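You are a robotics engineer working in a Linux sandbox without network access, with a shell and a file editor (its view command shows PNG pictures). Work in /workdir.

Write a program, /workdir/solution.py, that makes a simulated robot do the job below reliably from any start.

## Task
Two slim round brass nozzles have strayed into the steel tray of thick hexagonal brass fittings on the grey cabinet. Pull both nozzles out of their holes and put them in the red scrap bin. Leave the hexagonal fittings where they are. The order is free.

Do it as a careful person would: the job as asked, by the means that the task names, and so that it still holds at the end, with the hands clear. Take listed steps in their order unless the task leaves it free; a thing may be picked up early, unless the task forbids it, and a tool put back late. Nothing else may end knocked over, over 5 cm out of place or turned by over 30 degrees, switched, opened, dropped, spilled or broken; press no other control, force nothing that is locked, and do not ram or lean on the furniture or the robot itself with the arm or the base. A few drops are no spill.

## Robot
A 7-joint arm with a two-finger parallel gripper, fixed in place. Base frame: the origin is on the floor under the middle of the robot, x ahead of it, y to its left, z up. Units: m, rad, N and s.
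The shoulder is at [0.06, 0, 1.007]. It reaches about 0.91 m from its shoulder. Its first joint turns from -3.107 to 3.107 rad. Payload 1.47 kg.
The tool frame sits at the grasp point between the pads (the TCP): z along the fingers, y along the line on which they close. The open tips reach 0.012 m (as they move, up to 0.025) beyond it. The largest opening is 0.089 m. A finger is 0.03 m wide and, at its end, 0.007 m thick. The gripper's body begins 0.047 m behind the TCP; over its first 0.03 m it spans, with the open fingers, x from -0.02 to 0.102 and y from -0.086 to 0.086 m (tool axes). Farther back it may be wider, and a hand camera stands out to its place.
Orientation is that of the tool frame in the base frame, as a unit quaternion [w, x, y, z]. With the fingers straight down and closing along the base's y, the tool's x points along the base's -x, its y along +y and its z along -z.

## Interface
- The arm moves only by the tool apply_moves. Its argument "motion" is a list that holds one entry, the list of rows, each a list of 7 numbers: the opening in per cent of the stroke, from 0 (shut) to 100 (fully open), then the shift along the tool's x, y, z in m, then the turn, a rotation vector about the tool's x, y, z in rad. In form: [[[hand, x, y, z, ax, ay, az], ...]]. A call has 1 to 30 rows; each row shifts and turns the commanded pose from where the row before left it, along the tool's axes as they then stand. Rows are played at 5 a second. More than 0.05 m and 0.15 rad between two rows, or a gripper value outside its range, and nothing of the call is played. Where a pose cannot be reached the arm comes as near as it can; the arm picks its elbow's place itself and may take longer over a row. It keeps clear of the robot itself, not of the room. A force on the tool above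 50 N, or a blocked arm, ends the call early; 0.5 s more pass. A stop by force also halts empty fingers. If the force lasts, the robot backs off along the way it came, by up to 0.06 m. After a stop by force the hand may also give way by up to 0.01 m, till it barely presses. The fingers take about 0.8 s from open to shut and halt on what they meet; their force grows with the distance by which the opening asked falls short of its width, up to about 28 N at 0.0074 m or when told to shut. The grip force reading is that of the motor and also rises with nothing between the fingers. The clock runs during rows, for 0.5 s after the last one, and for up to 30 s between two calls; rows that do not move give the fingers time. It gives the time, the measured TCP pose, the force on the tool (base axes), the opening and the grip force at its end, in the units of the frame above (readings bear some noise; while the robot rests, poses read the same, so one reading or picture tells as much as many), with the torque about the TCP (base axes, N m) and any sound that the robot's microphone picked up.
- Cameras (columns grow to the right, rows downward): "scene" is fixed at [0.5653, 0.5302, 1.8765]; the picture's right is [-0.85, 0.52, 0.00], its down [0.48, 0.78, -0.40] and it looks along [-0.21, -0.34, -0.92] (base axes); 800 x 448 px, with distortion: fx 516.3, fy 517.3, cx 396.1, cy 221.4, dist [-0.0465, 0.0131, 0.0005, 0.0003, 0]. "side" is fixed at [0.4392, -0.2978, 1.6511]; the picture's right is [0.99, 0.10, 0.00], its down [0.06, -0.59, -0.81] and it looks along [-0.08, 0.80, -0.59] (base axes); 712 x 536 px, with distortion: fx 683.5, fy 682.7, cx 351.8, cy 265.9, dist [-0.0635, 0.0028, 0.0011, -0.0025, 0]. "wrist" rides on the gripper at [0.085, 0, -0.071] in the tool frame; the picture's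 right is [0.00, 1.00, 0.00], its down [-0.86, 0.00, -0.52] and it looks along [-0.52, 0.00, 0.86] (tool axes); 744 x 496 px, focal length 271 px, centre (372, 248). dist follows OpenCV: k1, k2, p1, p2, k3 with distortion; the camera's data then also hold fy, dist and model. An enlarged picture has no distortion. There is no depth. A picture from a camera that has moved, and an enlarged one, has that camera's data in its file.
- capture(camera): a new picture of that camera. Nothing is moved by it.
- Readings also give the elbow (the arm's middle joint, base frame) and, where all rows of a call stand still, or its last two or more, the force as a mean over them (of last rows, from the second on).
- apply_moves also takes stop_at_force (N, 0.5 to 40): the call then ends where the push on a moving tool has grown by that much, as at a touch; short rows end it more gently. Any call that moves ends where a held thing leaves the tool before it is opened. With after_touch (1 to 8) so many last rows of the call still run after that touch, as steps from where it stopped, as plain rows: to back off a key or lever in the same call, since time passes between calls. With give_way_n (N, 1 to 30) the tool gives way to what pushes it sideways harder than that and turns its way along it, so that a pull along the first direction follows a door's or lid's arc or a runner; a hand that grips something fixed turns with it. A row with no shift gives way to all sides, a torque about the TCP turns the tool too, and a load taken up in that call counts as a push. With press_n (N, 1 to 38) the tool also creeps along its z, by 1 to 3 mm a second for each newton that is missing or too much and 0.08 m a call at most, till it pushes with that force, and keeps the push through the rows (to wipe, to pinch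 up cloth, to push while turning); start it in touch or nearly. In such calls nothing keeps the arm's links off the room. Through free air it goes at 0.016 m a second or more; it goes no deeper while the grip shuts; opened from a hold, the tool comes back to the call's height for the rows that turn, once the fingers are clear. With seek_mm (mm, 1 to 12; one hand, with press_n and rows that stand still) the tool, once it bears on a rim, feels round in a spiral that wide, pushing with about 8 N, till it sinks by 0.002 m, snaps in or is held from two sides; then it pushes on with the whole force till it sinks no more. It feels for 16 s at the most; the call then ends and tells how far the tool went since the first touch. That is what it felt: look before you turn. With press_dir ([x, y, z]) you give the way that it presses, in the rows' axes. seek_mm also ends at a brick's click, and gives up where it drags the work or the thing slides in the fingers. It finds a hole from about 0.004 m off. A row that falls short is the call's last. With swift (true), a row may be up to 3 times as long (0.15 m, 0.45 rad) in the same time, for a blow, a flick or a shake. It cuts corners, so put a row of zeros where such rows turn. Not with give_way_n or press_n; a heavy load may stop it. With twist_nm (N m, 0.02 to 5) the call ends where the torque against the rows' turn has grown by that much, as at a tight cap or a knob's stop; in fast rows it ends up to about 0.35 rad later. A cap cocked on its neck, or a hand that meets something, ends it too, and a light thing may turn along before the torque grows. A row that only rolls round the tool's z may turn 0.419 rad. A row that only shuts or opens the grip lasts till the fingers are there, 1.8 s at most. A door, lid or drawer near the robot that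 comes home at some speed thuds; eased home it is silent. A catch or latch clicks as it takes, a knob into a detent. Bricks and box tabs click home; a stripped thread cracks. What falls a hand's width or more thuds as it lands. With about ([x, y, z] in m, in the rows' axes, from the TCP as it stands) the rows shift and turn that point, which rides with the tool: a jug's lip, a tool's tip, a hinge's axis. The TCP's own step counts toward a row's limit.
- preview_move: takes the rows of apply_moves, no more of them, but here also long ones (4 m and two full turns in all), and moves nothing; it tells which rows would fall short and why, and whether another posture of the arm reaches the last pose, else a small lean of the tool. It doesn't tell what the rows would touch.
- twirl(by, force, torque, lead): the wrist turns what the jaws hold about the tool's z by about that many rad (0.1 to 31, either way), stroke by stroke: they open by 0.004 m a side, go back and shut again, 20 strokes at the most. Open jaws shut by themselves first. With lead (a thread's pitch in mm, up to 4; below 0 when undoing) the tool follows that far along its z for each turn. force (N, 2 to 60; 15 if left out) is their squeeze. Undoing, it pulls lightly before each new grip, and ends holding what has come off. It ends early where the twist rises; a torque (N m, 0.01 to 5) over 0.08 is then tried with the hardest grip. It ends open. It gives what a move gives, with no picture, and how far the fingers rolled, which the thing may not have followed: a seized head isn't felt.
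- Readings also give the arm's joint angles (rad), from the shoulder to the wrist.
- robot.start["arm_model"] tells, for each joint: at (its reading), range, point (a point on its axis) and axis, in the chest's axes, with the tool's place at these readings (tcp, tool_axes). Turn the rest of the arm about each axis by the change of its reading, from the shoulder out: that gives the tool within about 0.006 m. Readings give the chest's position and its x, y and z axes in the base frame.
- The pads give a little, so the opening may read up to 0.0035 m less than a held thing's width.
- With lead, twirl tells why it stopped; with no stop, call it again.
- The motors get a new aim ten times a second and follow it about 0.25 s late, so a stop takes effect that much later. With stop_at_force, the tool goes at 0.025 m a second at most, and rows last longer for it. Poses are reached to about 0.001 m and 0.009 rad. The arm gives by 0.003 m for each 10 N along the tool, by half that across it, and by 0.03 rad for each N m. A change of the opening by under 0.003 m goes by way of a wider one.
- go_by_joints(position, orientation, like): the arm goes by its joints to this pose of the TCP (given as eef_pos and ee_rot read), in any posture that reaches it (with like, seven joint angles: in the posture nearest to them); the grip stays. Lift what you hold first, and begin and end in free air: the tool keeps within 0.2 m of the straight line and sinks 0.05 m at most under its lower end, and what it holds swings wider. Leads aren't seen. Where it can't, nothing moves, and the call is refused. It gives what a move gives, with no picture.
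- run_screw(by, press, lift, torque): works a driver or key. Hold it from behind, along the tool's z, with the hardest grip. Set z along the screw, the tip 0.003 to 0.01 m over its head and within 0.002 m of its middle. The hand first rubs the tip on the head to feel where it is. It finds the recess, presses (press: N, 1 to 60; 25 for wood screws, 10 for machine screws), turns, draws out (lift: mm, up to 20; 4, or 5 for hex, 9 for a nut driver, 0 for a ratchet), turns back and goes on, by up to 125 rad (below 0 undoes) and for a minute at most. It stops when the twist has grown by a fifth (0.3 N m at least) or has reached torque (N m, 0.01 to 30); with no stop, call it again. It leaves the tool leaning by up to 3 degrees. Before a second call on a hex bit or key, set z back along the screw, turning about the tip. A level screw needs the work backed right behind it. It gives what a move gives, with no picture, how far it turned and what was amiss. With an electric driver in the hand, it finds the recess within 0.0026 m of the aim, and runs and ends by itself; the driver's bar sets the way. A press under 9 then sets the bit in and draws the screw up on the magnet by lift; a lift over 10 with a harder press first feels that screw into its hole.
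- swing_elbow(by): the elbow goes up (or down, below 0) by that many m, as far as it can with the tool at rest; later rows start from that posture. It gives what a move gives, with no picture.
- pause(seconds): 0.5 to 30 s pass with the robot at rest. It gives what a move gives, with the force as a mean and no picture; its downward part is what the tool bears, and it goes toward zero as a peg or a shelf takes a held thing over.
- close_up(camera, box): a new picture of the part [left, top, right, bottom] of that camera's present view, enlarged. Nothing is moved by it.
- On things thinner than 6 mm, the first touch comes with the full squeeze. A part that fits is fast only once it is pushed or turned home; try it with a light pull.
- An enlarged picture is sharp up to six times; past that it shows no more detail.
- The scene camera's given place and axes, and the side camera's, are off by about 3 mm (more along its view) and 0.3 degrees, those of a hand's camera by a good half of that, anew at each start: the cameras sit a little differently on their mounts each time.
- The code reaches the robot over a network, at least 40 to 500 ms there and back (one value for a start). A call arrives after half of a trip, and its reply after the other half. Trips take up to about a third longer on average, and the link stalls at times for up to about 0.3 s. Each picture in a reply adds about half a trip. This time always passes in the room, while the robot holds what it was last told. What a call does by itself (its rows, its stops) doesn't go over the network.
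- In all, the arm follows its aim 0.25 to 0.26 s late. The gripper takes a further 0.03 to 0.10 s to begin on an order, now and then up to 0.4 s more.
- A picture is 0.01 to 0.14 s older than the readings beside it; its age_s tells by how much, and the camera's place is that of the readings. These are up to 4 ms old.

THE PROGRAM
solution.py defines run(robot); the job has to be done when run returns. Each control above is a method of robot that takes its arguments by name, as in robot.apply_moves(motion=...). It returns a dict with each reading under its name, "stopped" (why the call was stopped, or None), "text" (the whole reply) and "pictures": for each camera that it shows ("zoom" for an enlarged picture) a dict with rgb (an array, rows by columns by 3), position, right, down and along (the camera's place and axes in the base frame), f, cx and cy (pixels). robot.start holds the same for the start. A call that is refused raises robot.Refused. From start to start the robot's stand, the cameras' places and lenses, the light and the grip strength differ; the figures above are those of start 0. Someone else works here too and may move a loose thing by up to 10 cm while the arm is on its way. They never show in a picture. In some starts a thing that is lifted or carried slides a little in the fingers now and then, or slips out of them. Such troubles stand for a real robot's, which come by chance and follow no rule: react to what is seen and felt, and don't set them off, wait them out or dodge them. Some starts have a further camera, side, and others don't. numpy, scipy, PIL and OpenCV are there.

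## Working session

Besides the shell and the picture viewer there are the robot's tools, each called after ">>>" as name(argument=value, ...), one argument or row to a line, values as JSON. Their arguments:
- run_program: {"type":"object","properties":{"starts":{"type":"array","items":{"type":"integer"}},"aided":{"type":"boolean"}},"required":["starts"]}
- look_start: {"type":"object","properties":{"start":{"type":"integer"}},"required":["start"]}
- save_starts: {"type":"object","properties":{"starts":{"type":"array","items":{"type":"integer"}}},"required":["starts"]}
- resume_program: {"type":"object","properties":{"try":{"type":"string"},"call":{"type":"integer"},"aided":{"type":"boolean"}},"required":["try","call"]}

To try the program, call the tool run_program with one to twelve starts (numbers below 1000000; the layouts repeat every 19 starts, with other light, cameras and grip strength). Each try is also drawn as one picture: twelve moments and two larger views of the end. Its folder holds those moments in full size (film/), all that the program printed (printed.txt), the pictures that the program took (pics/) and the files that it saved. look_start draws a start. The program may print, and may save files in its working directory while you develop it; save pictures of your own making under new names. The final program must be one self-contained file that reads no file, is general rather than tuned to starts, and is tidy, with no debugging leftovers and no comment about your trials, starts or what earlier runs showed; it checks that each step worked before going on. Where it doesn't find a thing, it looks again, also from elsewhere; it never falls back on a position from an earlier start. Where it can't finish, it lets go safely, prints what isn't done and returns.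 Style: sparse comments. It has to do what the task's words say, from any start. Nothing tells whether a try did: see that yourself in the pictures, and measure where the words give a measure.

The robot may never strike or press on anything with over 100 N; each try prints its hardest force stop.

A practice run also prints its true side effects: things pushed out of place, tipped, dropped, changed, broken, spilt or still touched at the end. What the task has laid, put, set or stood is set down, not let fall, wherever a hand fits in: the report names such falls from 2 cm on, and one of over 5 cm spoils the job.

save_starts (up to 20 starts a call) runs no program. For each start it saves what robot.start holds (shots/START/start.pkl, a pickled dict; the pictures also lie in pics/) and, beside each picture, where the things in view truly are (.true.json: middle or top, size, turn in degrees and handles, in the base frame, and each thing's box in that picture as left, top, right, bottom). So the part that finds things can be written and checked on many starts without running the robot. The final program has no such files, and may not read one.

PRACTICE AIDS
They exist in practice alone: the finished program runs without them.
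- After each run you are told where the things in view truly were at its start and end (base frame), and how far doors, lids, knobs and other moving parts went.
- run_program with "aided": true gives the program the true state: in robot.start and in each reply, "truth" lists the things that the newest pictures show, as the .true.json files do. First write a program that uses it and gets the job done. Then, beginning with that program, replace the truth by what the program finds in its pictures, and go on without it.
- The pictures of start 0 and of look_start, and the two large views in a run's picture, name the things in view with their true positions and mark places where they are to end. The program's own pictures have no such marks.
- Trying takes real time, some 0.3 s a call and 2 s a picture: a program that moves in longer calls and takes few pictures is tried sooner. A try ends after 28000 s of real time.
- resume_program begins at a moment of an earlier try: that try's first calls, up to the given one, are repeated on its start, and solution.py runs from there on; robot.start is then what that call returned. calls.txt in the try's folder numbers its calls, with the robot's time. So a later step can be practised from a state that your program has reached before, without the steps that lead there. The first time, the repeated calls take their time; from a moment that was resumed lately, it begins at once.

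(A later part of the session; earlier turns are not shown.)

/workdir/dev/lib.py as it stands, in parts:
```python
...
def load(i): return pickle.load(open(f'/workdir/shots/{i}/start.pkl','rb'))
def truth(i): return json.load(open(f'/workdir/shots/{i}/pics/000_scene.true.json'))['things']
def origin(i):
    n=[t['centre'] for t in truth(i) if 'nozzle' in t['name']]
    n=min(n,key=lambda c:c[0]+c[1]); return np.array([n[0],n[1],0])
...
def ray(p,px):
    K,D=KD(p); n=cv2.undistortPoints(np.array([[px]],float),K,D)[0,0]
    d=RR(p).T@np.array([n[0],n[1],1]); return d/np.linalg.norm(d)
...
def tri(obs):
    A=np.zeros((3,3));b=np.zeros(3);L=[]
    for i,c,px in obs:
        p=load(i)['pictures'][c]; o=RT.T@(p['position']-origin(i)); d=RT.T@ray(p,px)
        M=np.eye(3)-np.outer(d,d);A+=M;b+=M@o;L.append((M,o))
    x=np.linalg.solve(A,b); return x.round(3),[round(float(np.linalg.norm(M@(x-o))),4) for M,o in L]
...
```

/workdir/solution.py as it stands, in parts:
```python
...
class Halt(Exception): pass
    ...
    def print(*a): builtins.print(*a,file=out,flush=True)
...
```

```bash
cd /workdir; cut -c1-330 runs/007_start42/out.txt | head -8; echo; cut -c1-260 runs/007_start33/out.txt | sed -n 6,30p; python3 -c "
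import pickle
r=pickle.load(open('runs/007_start42/log.pkl','rb'))[0][1]; print(r['text'])"
```

```text
MOVE [0.326 0.168 1.282] 1.4 [0.1012, 0.2818, 1.2825] [-4.1, 0.4, -1.0] 0.0893 [1.539, -0.389, -0.033, 1.47, -0.08, 2.042, -1.803] stopped in row 5: the force on the tool passed its limit at 58 N (the  ['stops so far: 1, the hardest at 58 N']
MOVE [0.326 0.168 1.282] 2.6 [0.0963, 0.2778, 1.2825] [0.2, 0.2, 0.5] 0.0887 [1.504, -0.389, 0.026, 1.47, -0.105, 2.059, -1.696] stopped in row 3: the force on the tool passed its limit at 74 N (the  ['stops so far: 2, the hardest at 74 N']
MOVE [0.523 0.316 1.22 ] 3.7 [0.0956, 0.2823, 1.2786] [-5.0, -0.1, -1.2] 0.0887 [1.478, -0.445, 0.049, 1.546, -0.105, 1.972, -1.662] stopped in row 3: the force on the tool passed its limit at 70 N (the  ['stops so far: 3, the hardest at 74 N']
   SEE [('noz', [0.461, 0.465, 0.979], 0), ('bin', [0.543, 0.303, 1.028], 0), ('noz', [0.382, 0.387, 0.979], 0)]
MOVE [0.424 0.387 1.2  ] 5.0 [0.0898, 0.2897, 1.2746] [-2.4, 0.7, 0.9] 0.0887 [1.445, -0.497, 0.08, 1.621, -0.094, 1.88, -1.573] stopped in row 3: the force on the tool passed its limit at 72 N (the  ['stops so far: 4, the hardest at 74 N']
   SEE [('noz', [0.461, 0.465, 0.979], 0), ('bin', [0.543, 0.303, 1.028], 0), ('noz', [0.382, 0.387, 0.979], 0)]
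MOVE [0.382 0.387 1.16 ] 6.2 [0.0861, 0.302, 1.2798] [-1.9, -3.0, -1.2] 0.0679 [1.417, -0.524, 0.108, 1.653, -0.087, 1.794, -1.485] stopped in row 3: the force on the tool passed its limit at 69 N (the  ['stops so far: 5, the hardest at 74 N']
MOVE [0.382 0.387 1.05 ] 7.3 [0.0854, 0.3145, 1.2733] [-2.8, -1.1, -0.2] 0.0443 [1.375, -0.59, 0.14, 1.763, -0.082, 1.656, -1.367] stopped in row 3: the force on the tool passed its limit at 72 N (the  ['stops so far: 6, the hardest at 74 N']

   SEE [('noz', [0.461, 0.536, 0.979], 0), ('bin', [0.543, 0.373, 1.028], 0), ('noz', [0.382, 0.458, 0.979], 0)]
MOVE [0.382 0.458 1.16 ] 13.6 [0.3813, 0.4581, 1.1578] [0.5, -0.2, -0.8] 0.0448 [0.998, -0.117, -0.003, 1.834, -0.14, 0.892, 0.267]  []
MOVE [0.382 0.458 1.05 ] 15.2 [0.3831, 0.4575, 1.0535] [-0.8, -0.3, -0.3] 0.0448 [0.97, -0.087, 0.009, 2.1, -0.175, 0.602, 0.312]  []
   SEE [('noz', [0.461, 0.536, 0.979], 0), ('bin', [0.543, 0.373, 1.028], 0), ('noz', [0.382, 0.458, 0.979], 0)]
MOVE [0.378 0.454 1.006] 18.3 [0.3777, 0.4536, 1.0057] [0.1, 0.3, 0.5] 0.0448 [0.958, -0.061, 0.019, 2.208, -0.215, 0.471, 0.356]  []
MOVE [0.378 0.454 1.006] 19.7 [0.3777, 0.4536, 1.0061] [0.1, 0.4, 1.4] 0.016 [0.958, -0.061, 0.019, 2.208, -0.215, 0.469, 0.358]  []
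MOVE [0.378 0.454 1.035] 21.3 [0.3767, 0.4541, 1.0349] [-0.4, 0.7, 0.0] 0.016 [0.96, -0.093, 0.024, 2.157, -0.188, 0.553, 0.332]  []
MOVE [0.378 0.454 1.165] 23.3 [0.3777, 0.4528, 1.1646] [0.8, -0.5, -0.9] 0.016 [1.066, -0.133, -0.065, 1.827, -0.148, 0.922, 0.272]  []
   SEE [('noz', [0.461, 0.536, 0.979], 0), ('bin', [0.543, 0.373, 1.028], 0), ('noz', [0.383, 0.458, 1.137], 1)]
MOVE [0.557 0.387 1.165] 25.9 [0.5558, 0.3878, 1.1658] [0.3, 0.6, -0.6] 0.0153 [0.855, 0.131, -0.236, 1.531, 0.14, 0.948, -0.206]  []
   SEE [('noz', [0.461, 0.536, 0.979], 0), ('bin', [0.543, 0.373, 1.028], 0), ('noz', [0.561, 0.392, 1.138], 2)]
MOVE [0.557 0.387 1.04 ] 28.1 [0.5597, 0.3862, 1.0399] [-0.4, -0.8, -0.5] 0.0153 [0.834, 0.161, -0.204, 1.848, 0.185, 0.611, -0.267]  []
MOVE [0.557 0.387 1.   ] 31.2 [0.5582, 0.386, 1.0225] [-0.1, -0.1, 0.9] 0.0153 [0.831, 0.171, -0.197, 1.883, 0.195, 0.565, -0.276] stopped in row 11: the force on the tool changed by as much as was ask []
MOVE [0.558 0.386 1.022] 32.4 [0.5581, 0.3859, 1.0224] [-0.6, 0.5, 0.3] 0.0325 [0.831, 0.168, -0.195, 1.894, 0.201, 0.552, -0.281]  []
MOVE [0.557 0.387 1.165] 34.3 [0.5559, 0.3882, 1.164] [1.3, 0.0, 0.3] 0.0325 [0.813, 0.131, -0.188, 1.534, 0.129, 0.942, -0.199]  []
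MOVE [0.461 0.536 1.16 ] 36.5 [0.4624, 0.5364, 1.1595] [0.0, 0.4, 0.1] 0.0442 [1.018, 0.291, -0.079, 1.328, -0.079, 0.993, 0.185]  []
MOVE [0.461 0.536 1.05 ] 38.3 [0.462, 0.5361, 1.0506] [0.6, -0.2, 0.6] 0.0442 [1.011, 0.279, -0.072, 1.66, -0.108, 0.667, 0.234]  []
   SEE [('noz', [0.461, 0.536, 0.979], 0), ('bin', [0.543, 0.373, 1.028], 0), ('noz', [0.564, 0.391, 0.995], 0)]
MOVE [0.457 0.532 1.006] 41.3 [0.4556, 0.5327, 1.0054] [0.6, -0.2, -0.9] 0.0442 [1.066, 0.295, -0.131, 1.768, -0.094, 0.553, 0.237]  []
MOVE [0.457 0.532 1.006] 42.8 [0.4575, 0.5315, 1.0067] [0.2, 0.3, 1.0] 0.0154 [1.059, 0.29, -0.127, 1.777, -0.087, 0.539, 0.222]  []
MOVE [0.457 0.532 1.035] 44.4 [0.4553, 0.5304, 1.0345] [0.2, 0.8, 0.3] 0.0 [1.058, 0.262, -0.122, 1.733, -0.087, 0.614, 0.216]  []
HALT
MOVE [0.455 0.53  1.16 ] 45.3 [0.4555, 0.5304, 1.0362] [-0.8, 0.3, 0.2] 0.0 [1.052, 0.26, -0.117, 1.731, -0.089, 0.616, 0.218] stopped in row 1: the held thing left the tool; the commanded pose is  []
MOVE [0.523 0.387 1.22 ] 47.9 [0.5232, 0.3872, 1.2182] [0.3, 0.1, -1.1] 0.089 [0.845, 0.075, -0.178, 1.445, 0.084, 1.086, -0.136]  []
   SEE [('noz', [0.462, 0.537, 0.979], 0), ('bin', [0.541, 0.371, 1.037], 4), ('noz', [0.571, 0.382, 1.006], 4)]
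time: 0.0
eef_pos: [0.0603, 0.3148, 1.2821]
ee_rot: [0.0, 0.0, 1.0, 0.0]
force: [0.5, 0.0, 0.1]
wrist_torque: [-0.01, -0.02, -0.02]
width: 0.0887
gripper_force: 0.1
joint angles: [1.559, -0.279, 0.007, 1.375, 0.002, 2.046, -1.574]
elbow: [0.0574, -0.0334, 1.3039]
chest position: [-0.0, -0.0001, 1.0069]
chest axes: [[1.0, 0.0002, 0.0], [-0.0002, 1.0, 0.0], [0.0, 0.0, 1.0]]
```

View /workdir/runs/007_start42/film.png

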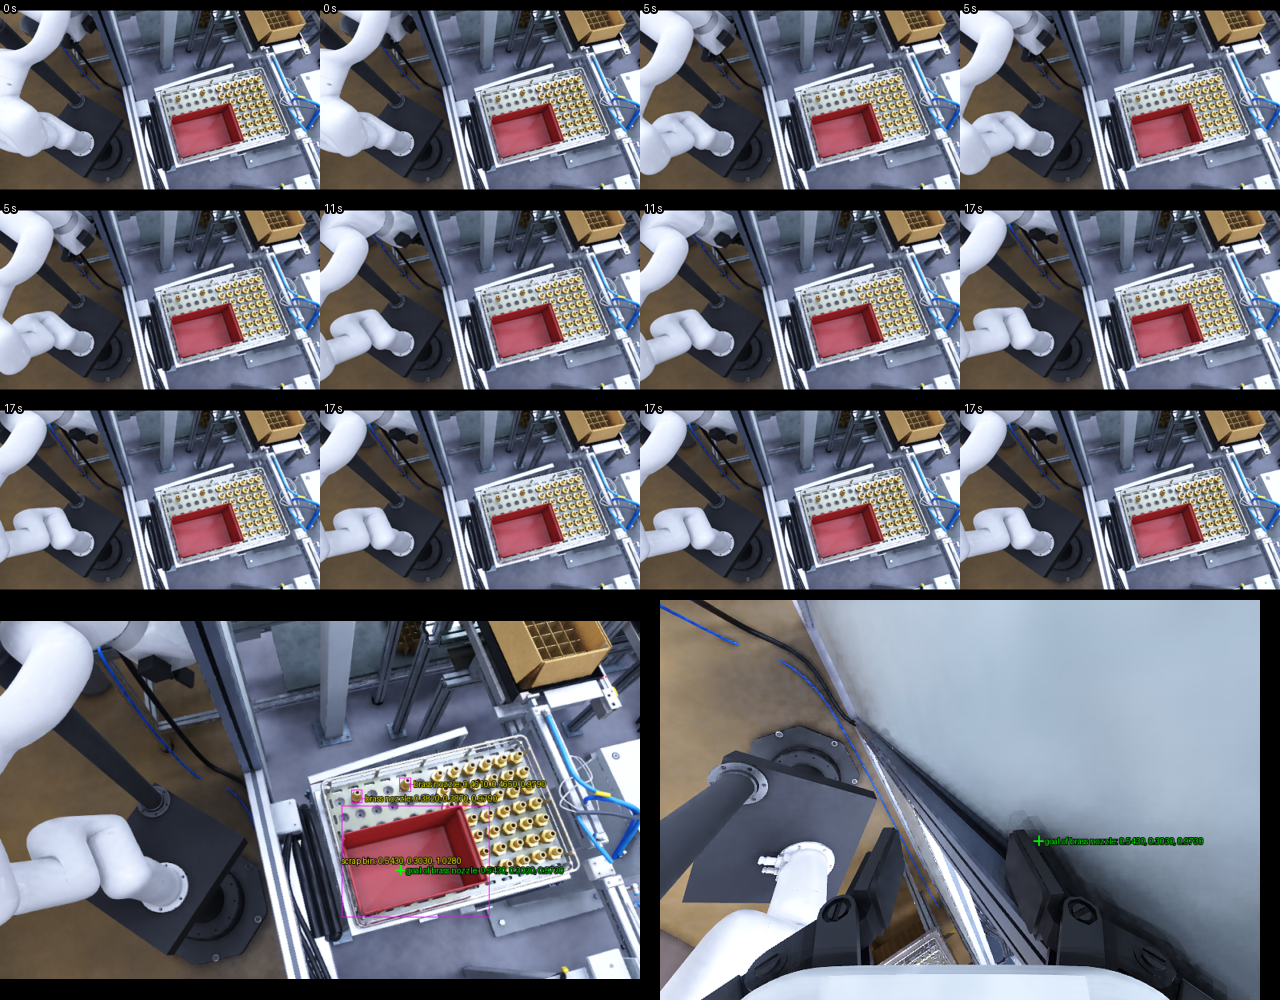

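>>> save_starts(
  starts=[42,43,44,45,46,47,48,49,50,51,52,53,54,55,56,57,58,59,60,61],
)

```text
shots/42: start.pkl, pics/000_scene.true.json, pics/000_wrist.true.json, pics/000_side.true.json
shots/43: start.pkl, pics/000_scene.true.json, pics/000_wrist.true.json, pics/000_side.true.json
shots/44: start.pkl, pics/000_scene.true.json, pics/000_wrist.true.json, pics/000_side.true.json
shots/45: start.pkl, pics/000_scene.true.json, pics/000_wrist.true.json, pics/000_side.true.json
shots/46: start.pkl, pics/000_scene.true.json, pics/000_wrist.true.json, pics/000_side.true.json
shots/47: start.pkl, pics/000_scene.true.json, pics/000_wrist.true.json, pics/000_side.true.json
shots/48: start.pkl, pics/000_scene.true.json, pics/000_wrist.true.json, pics/000_side.true.json
shots/49: start.pkl, pics/000_scene.true.json, pics/000_wrist.true.json, pics/000_side.true.json
shots/50: start.pkl, pics/000_scene.true.json, pics/000_wrist.true.json, pics/000_side.true.json
shots/51: start.pkl, pics/000_scene.true.json, pics/000_wrist.true.json, pics/000_side.true.json
shots/52: start.pkl, pics/000_scene.true.json, pics/000_wrist.true.json, pics/000_side.true.json
shots/53: start.pkl, pics/000_scene.true.json, pics/000_wrist.true.json, pics/000_side.true.json
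shots/54: start.pkl, pics/000_scene.true.json, pics/000_wrist.true.json, pics/000_side.true.json
shots/55: start.pkl, pics/000_scene.true.json, pics/000_wrist.true.json, pics/000_side.true.json
shots/56: start.pkl, pics/000_scene.true.json, pics/000_wrist.true.json, pics/000_side.true.json
shots/57: start.pkl, pics/000_scene.true.json, pics/000_wrist.true.json, pics/000_side.true.json
shots/58: start.pkl, pics/000_scene.true.json, pics/000_wrist.true.json, pics/000_side.true.json
shots/59: start.pkl, pics/000_scene.true.json, pics/000_wrist.true.json, pics/000_side.true.json
shots/60: start.pkl, pics/000_scene.true.json, pics/000_wrist.true.json, pics/000_side.true.json
shots/61: start.pkl, pics/000_scene.true.json, pics/000_wrist.true.json, pics/000_side.true.json
```

>>> save_starts(
  starts=[62,63,64,65,66,67,68,69,70,71,72,73,74,75,76,77,78,79,80,81],
)

```text
shots/62: start.pkl, pics/000_scene.true.json, pics/000_wrist.true.json, pics/000_side.true.json
shots/63: start.pkl, pics/000_scene.true.json, pics/000_wrist.true.json, pics/000_side.true.json
shots/64: start.pkl, pics/000_scene.true.json, pics/000_wrist.true.json, pics/000_side.true.json
shots/65: start.pkl, pics/000_scene.true.json, pics/000_wrist.true.json, pics/000_side.true.json
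shots/66: start.pkl, pics/000_scene.true.json, pics/000_wrist.true.json, pics/000_side.true.json
shots/67: start.pkl, pics/000_scene.true.json, pics/000_wrist.true.json, pics/000_side.true.json
shots/68: start.pkl, pics/000_scene.true.json, pics/000_wrist.true.json, pics/000_side.true.json
shots/69: start.pkl, pics/000_scene.true.json, pics/000_wrist.true.json, pics/000_side.true.json
shots/70: start.pkl, pics/000_scene.true.json, pics/000_wrist.true.json, pics/000_side.true.json
shots/71: start.pkl, pics/000_scene.true.json, pics/000_wrist.true.json, pics/000_side.true.json
shots/72: start.pkl, pics/000_scene.true.json, pics/000_wrist.true.json, pics/000_side.true.json
shots/73: start.pkl, pics/000_scene.true.json, pics/000_wrist.true.json, pics/000_side.true.json
shots/74: start.pkl, pics/000_scene.true.json, pics/000_wrist.true.json, pics/000_side.true.json
shots/75: start.pkl, pics/000_scene.true.json, pics/000_wrist.true.json, pics/000_side.true.json
shots/76: start.pkl, pics/000_scene.true.json, pics/000_wrist.true.json, pics/000_side.true.json
shots/77: start.pkl, pics/000_scene.true.json, pics/000_wrist.true.json, pics/000_side.true.json
shots/78: start.pkl, pics/000_scene.true.json, pics/000_wrist.true.json, pics/000_side.true.json
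shots/79: start.pkl, pics/000_scene.true.json, pics/000_wrist.true.json, pics/000_side.true.json
shots/80: start.pkl, pics/000_scene.true.json, pics/000_wrist.true.json, pics/000_side.true.json
shots/81: start.pkl, pics/000_scene.true.json, pics/000_wrist.true.json, pics/000_side.true.json
```

```bash
cd /workdir/dev; python3 - <<'E'
from lib import *
import glob
rows=[]
for i in sorted(int(d.split('/')[-1]) for d in glob.glob('../shots/*')):
    s=load(i)
    try: o=origin(i)
    except Exception as e: print(i,'no truth',list(s['pictures'])); continue
    rows.append((i,(RT.T@(np.array(s['eef_pos'])-o)).round(3).tolist(),(RT.T@(np.array([.06,0,0])-o)).round(2).tolist()[:2],s['ee_rot'],len(s['pictures']),len(truth(i))))
rows.sort(key=lambda r:r[1][1])
for r in rows[:4]+rows[-12:]: print(r)
print('u range',min(r[1][0] for r in rows),max(r[1][0] for r in rows),'z',min(r[1][2] for r in rows),max(r[1][2] for r in rows),set(tuple(r[3]) for r in rows),set(r[4] for r in rows),set(tuple(r[2]) for r in rows))
h=lambda x,y:(x/2,y/2)
# pole foot
p=load(11)['pictures']['scene']; d=ray(p,h(309,351)); p2=load(2)['pictures']['side']; d2=ray(p2,h(479,545))
A=np.array([d,-d2]).T; t=np.linalg.lstsq(A,p2['position']-p['position'],rcond=None)[0]; print('pole',p['position']+d*t[0],p2['position']+d2*t[1])
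ims=[]
for i in range(42,82):
    im=cv2.resize(load(i)['pictures']['scene']['rgb'][:,:,::-1],(400,224),interpolation=cv2.INTER_AREA).copy()
    cv2.putText(im,str(i),(5,25),0,0.8,(0,255,0),2); ims.append(im)
cv2.imwrite('../pics/m.png',np.vstack([np.hstack(ims[r*5:r*5+5]) for r in range(8)]))
E
```

```text
(60, [-0.347, -0.257, 1.317], [-0.55, -0.1], [0.0, 0.0, 1.0, 0.0], 3, 3)
(45, [-0.346, -0.255, 1.282], [-0.55, -0.09], [0.0, 0.0, 1.0, 0.0], 3, 3)
(12, [-0.375, -0.236, 1.315], [-0.55, -0.05], [0.0, 0.0, 1.0, 0.0], 3, 3)
(57, [-0.241, -0.207, 1.282], [-0.5, -0.05], [0.0, 0.0, 1.0, 0.0], 3, 3)
(13, [-0.327, 0.091, 1.282], [-0.6, 0.0], [0.0, 0.0, 1.0, 0.0], 3, 3)
(70, [-0.327, 0.095, 1.282], [-0.6, 0.0], [0.0, 0.0, 1.0, 0.0], 3, 3)
(80, [-0.092, 0.098, 1.282], [-0.5, -0.05], [0.0, 0.0, 1.0, 0.0], 3, 7)
(16, [-0.332, 0.12, 1.318], [-0.6, 0.0], [0.0, 0.0, 1.0, 0.0], 3, 3)
(64, [-0.326, 0.122, 1.282], [-0.55, -0.1], [0.0, 0.0, 1.0, 0.0], 3, 3)
(69, [-0.312, 0.149, 1.314], [-0.55, -0.05], [0.0, 0.0, 1.0, 0.0], 3, 3)
(52, [-0.356, 0.162, 1.282], [-0.55, -0.1], [0.0, 0.0, 1.0, 0.0], 3, 3)
(72, [-0.322, 0.167, 1.282], [-0.55, -0.05], [0.001, -0.001, 1.0, 0.0], 3, 3)
(44, [-0.349, 0.171, 1.282], [-0.6, 0.0], [0.0, 0.0, 1.0, 0.0], 3, 3)
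(42, [-0.279, 0.176, 1.282], [-0.5, -0.05], [0.0, 0.0, 1.0, 0.0], 3, 3)
(53, [-0.328, 0.176, 1.313], [-0.55, -0.05], [0.001, 0.0, 1.0, 0.0], 3, 3)
(63, [-0.353, 0.181, 1.282], [-0.6, 0.0], [0.0, 0.0, 1.0, 0.0], 3, 3)
u range -0.375 -0.086 z 1.229 1.329 {(0.0, 0.0, 1.0, 0.0), (0.0, 0.001, 1.0, 0.0), (0.001, -0.001, 1.0, 0.0), (0.002, -0.001, 1.0, -0.001), (0.0, 0.0, 1.0, -0.001), (0.001, 0.0, 1.0, 0.0)} {3} {(-0.55, -0.1), (-0.55, -0.09), (-0.6, 0.0), (-0.55, -0.05), (-0.5, -0.05)}
pole [-0.10298934  0.17665826  0.7425049 ] [-0.10382218  0.16992177  0.74345735]
```

View /workdir/pics/m.png

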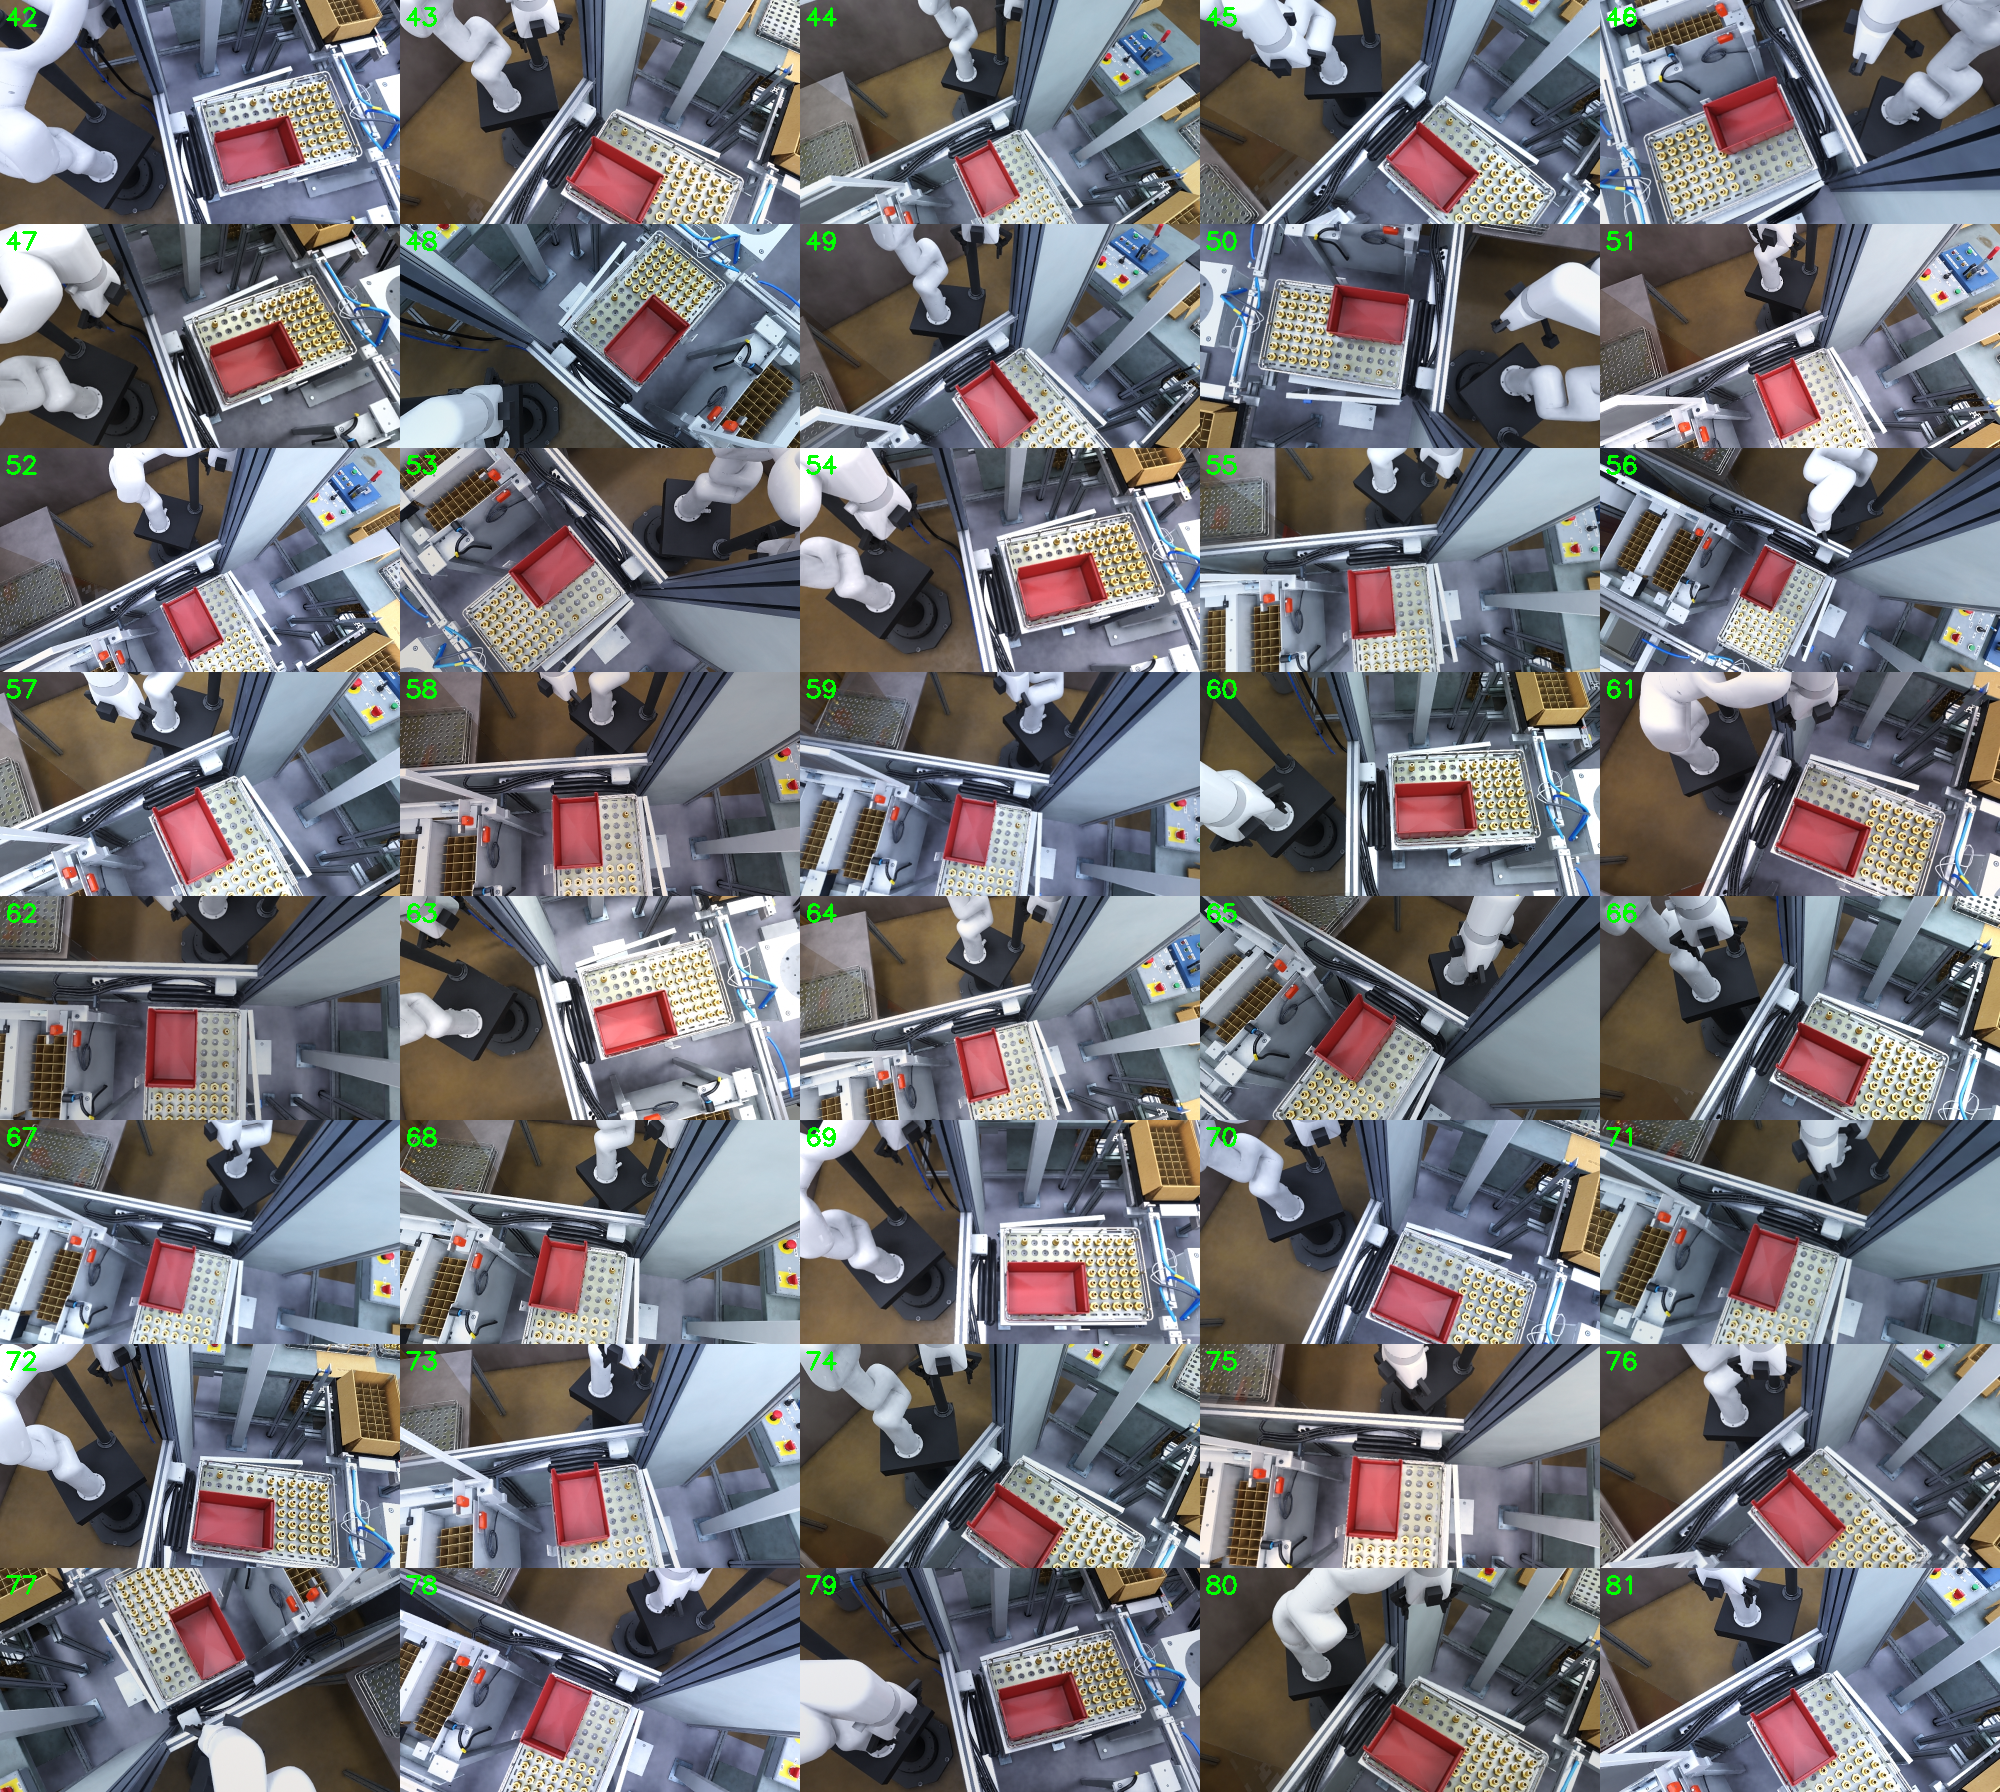

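```bash
cd /workdir && ls && cat solution.py && cat dev/lib.py && ls dev runs | head -80
```

```text
dev
pics
runs
shots
solution.py
start0
import numpy as np, pickle
from scipy.spatial.transform import Rotation as Rot
class Halt(Exception): pass
import builtins
def run(robot):
    out=open('out.txt','w')
    def print(*a): builtins.print(*a,file=out,flush=True)
    st={'r':robot.start,'grip':100.0}
    log=[('start',robot.start)]
    def pose():
        r=st['r']; q=r['ee_rot']; return np.array(r['eef_pos']),Rot.from_quat([q[1],q[2],q[3],q[0]])
    def show(tag,r):
        extra=[l for l in r['text'].split('\n') if not l.startswith(('time','eef','ee_rot','force','wrist_t','width','gripper','joint','elbow','chest','mean','stopped'))]
        print(tag,r['time'],r['eef_pos'],r['force'],r['width'],r['joint angles'],(r['stopped'] or '')[:70],extra)
    def move(p,R,grip=None,step=0.03,hold=0,**kw):
        if grip is not None: st['grip']=grip
        p0,R0=pose(); rv=(R0.inv()*R).as_rotvec(); d=np.array(p)-p0
        n=int(max(1,np.ceil(np.linalg.norm(d)/step),np.ceil(np.linalg.norm(rv)/0.14)))
        n=min(n,30-hold)
        rows=[]
        for k in range(n):
            Rk=R0*Rot.from_rotvec(rv*k/n)
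            rows.append([st['grip'],*map(float,Rk.inv().apply(d/n)),*map(float,rv/n)])
        rows+=[[st['grip'],0,0,0,0,0,0]]*hold
        r=st['r']=robot.apply_moves(motion=[rows],**kw)
        show('MOVE %s'%np.round(p,3),r)
        if 'out of reach' in r['text']: raise Halt()
        if st['grip']==0 and r['width']<0.008 and not st.get('lost'): st['lost']=1; builtins.print('LOST',r['eef_pos'],r['stopped']); raise Halt()
        return r
    def snap(tag,cam='wrist',box=None):
        r=robot.capture(camera=cam) if box is None else robot.close_up(camera=cam,box=box)
        log.append((tag,{**st['r'],**r})); T=r['truth']
        print('   SEE',[(t['name'][6:9],t['centre'],t['tilt']) for t in T if 'noz' in t['name'] or 'bin' in t['name']])
        return T
    T=robot.start['truth']
    noz=sorted([np.array(t['centre']) for t in T if 'nozzle' in t['name']],key=lambda c:c[0])
    S=np.sqrt(.5); RT=np.array([[S,-S,0],[S,S,0],[0,0,1]]); O=noz[0]*[1,1,0]
    W=lambda u,v,z:O+RT@np.array([u,v,z])
    def down(yaw,tilt=0): return Rot.from_euler('z',yaw,degrees=True)*Rot.from_euler('y',-tilt,degrees=True)*Rot.from_quat([1,0,0,0])
    R=down(45,31)
    p,R0=pose()
    sh=np.array([.06,0,0]); b=W(.054,-.171,0)-sh; az=np.arctan2(b[1],b[0])
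    g=sh+b/np.linalg.norm(b)*np.linalg.norm((p-sh)[:2]); g[2]=p[2]
    try:
        move(g,R0)
        move(g,down(45))
        move(W(0.05,-0.15,1.22),R)
        snap('survey1')
        move(W(0.03,-0.03,1.2),R)
        T=snap('survey2')
        noz=sorted([np.array(t['centre']) for t in T if 'nozzle' in t['name']],key=lambda c:c[0])
        for k in range(2):
            n=noz[k]
            move([n[0],n[1],1.16],R,grip=50)
            move([n[0],n[1],1.05],R)
            T=snap('hover',box=[272,200,472,400])
            n=min([np.array(t['centre']) for t in T if 'nozzle' in t['name']],key=lambda c:np.linalg.norm(c-n))
            n=n-RT[:,0]*0.006
            move([n[0],n[1],1.006],R,step=0.01,stop_at_force=8)
            move([n[0],n[1],1.006],R,grip=0)
            move([n[0],n[1],1.035],R,step=0.008)
            r=move([n[0],n[1],1.165],R)
            T=snap('lifted')
            if r['width']<0.008: raise Halt()
            bc=[np.array(t['centre']) for t in T if 'bin' in t['name']][0]
            c=bc+RT[:,0]*(0.02-0.05*k); c[2]=1.165
            r=move(c,R)
            snap('over')
            if r['width']<0.008: raise Halt()
            r=move([c[0],c[1],1.04],R)
            if r['width']<0.008: snap('lost'); raise Halt()
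            move([c[0],c[1],1.0],R,step=0.002,stop_at_force=3)
            p,_=pose()
            move(p,R,grip=36,hold=1)
            move(c,R)
    except Halt: print('HALT')
    p,_=pose(); move([p[0],p[1],max(p[2],1.16)],R)
    move(W(0.05,-0.15,1.22),R,grip=100)
    snap('end1')
    move(W(0.03,-0.03,1.2),R)
    T=snap('end2')
    if st.get('lost'):
        builtins.print([((RT.T@(np.array(t['centre'])-O)).round(3).tolist(),t['tilt'],t['yaw']) for t in T if 'noz' in t['name']])
        snap('zoom',box=[272,150,472,350])
    move(g,down(45))
    pickle.dump(log,open('log.pkl','wb'))
import pickle,json,numpy as np,cv2
def load(i): return pickle.load(open(f'/workdir/shots/{i}/start.pkl','rb'))
def truth(i): return json.load(open(f'/workdir/shots/{i}/pics/000_scene.true.json'))['things']
def origin(i):
    n=[t['centre'] for t in truth(i) if 'nozzle' in t['name']]
    n=min(n,key=lambda c:c[0]+c[1]); return np.array([n[0],n[1],0])
S=np.sqrt(.5); RT=np.array([[S,-S,0],[S,S,0],[0,0,1]])
def KD(p):
    return np.array([[p['f'],0,p['cx']],[0,p.get('fy',p['f']),p['cy']],[0,0,1]]),np.array(p.get('dist',np.zeros(5)),float)
def RR(p): return np.array([p['right'],p['down'],p['along']],float)
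def ray(p,px):
    K,D=KD(p); n=cv2.undistortPoints(np.array([[px]],float),K,D)[0,0]
    d=RR(p).T@np.array([n[0],n[1],1]); return d/np.linalg.norm(d)
def proj(p,X):
    K,D=KD(p); X=np.asarray(X,float).reshape(-1,3)
    c=(X-np.array(p['position']))@RR(p).T
    return cv2.projectPoints(c,np.zeros(3),np.zeros(3),K,D)[0].reshape(-1,2)
def tri(obs):
    A=np.zeros((3,3));b=np.zeros(3);L=[]
    for i,c,px in obs:
        p=load(i)['pictures'][c]; o=RT.T@(p['position']-origin(i)); d=RT.T@ray(p,px)
        M=np.eye(3)-np.outer(d,d);A+=M;b+=M@o;L.append((M,o))
    x=np.linalg.solve(A,b); return x.round(3),[round(float(np.linalg.norm(M@(x-o))),4) for M,o in L]
def onz(i,c,px,z):
    p=load(i)['pictures'][c]; o=RT.T@(p['position']-origin(i)); d=RT.T@ray(p,px)
    return (o+d*(z-o[2])/d[2]).round(3)
dev:
lib.py

runs:
002_start4
003_start12
003_start16
003_start3
003_start4
004_start4
005_start0
005_start1
005_start12
005_start13
005_start16
005_start17
005_start18
005_start2
005_start3
005_start5
005_start6
005_start7
006_start13
006_start20
006_start21
006_start22
006_start23
006_start24
006_start25
006_start26
006_start27
006_start28
006_start29
006_start30
007_start31
007_start32
007_start33
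007_start34
007_start35
007_start36
007_start37
007_start38
007_start39
007_start40
007_start41
007_start42
```

View /workdir/start0/pics/000_scene.png

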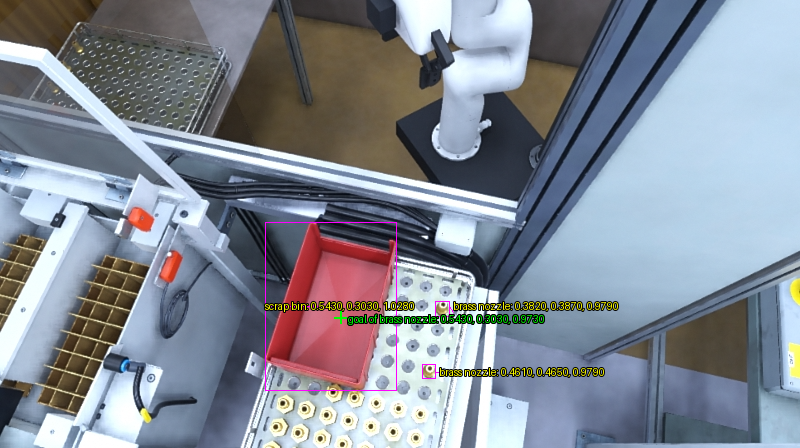

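```bash
cd /workdir && cat > dev/logs.py <<'E'
import pickle,glob,numpy as np,cv2
def L(name): return pickle.load(open(f'/workdir/runs/{name}/log.pkl','rb'))
def names(): return sorted(p.split('/')[-2] for p in glob.glob('/workdir/runs/*/log.pkl'))
def pic(r):
    P=r['pictures']
    return P.get('zoom') or P.get('wrist') or P.get('scene')
def save(path,rgb): cv2.imwrite(path,np.ascontiguousarray(rgb[...,::-1]))
E
cd dev && python -c "
from logs import *
for n in names():
    l=L(n); print(n,[t for t,_ in l])
l=L('006_start22')
ims=[pic(r)['rgb'] for t,r in l[1:]]
print([i.shape for i in ims])
print({k:v for k,v in pic(l[1][1]).items() if k!='rgb'})
print(l[1][1]['truth'])
save('/tmp/a.png',np.vstack([np.hstack(ims[0:2]),np.hstack(ims[2:4]),np.hstack(ims[-2:])]))
"
```

```text
Traceback (most recent call last):
  File "<string>", line 4, in <module>
    l=L(n); print(n,[t for t,_ in l])
                           ^^^
ValueError: too many values to unpack (expected 2)
```

View /tmp/a.png

```text
The path /tmp/a.png does not exist. Please provide a valid path.
```

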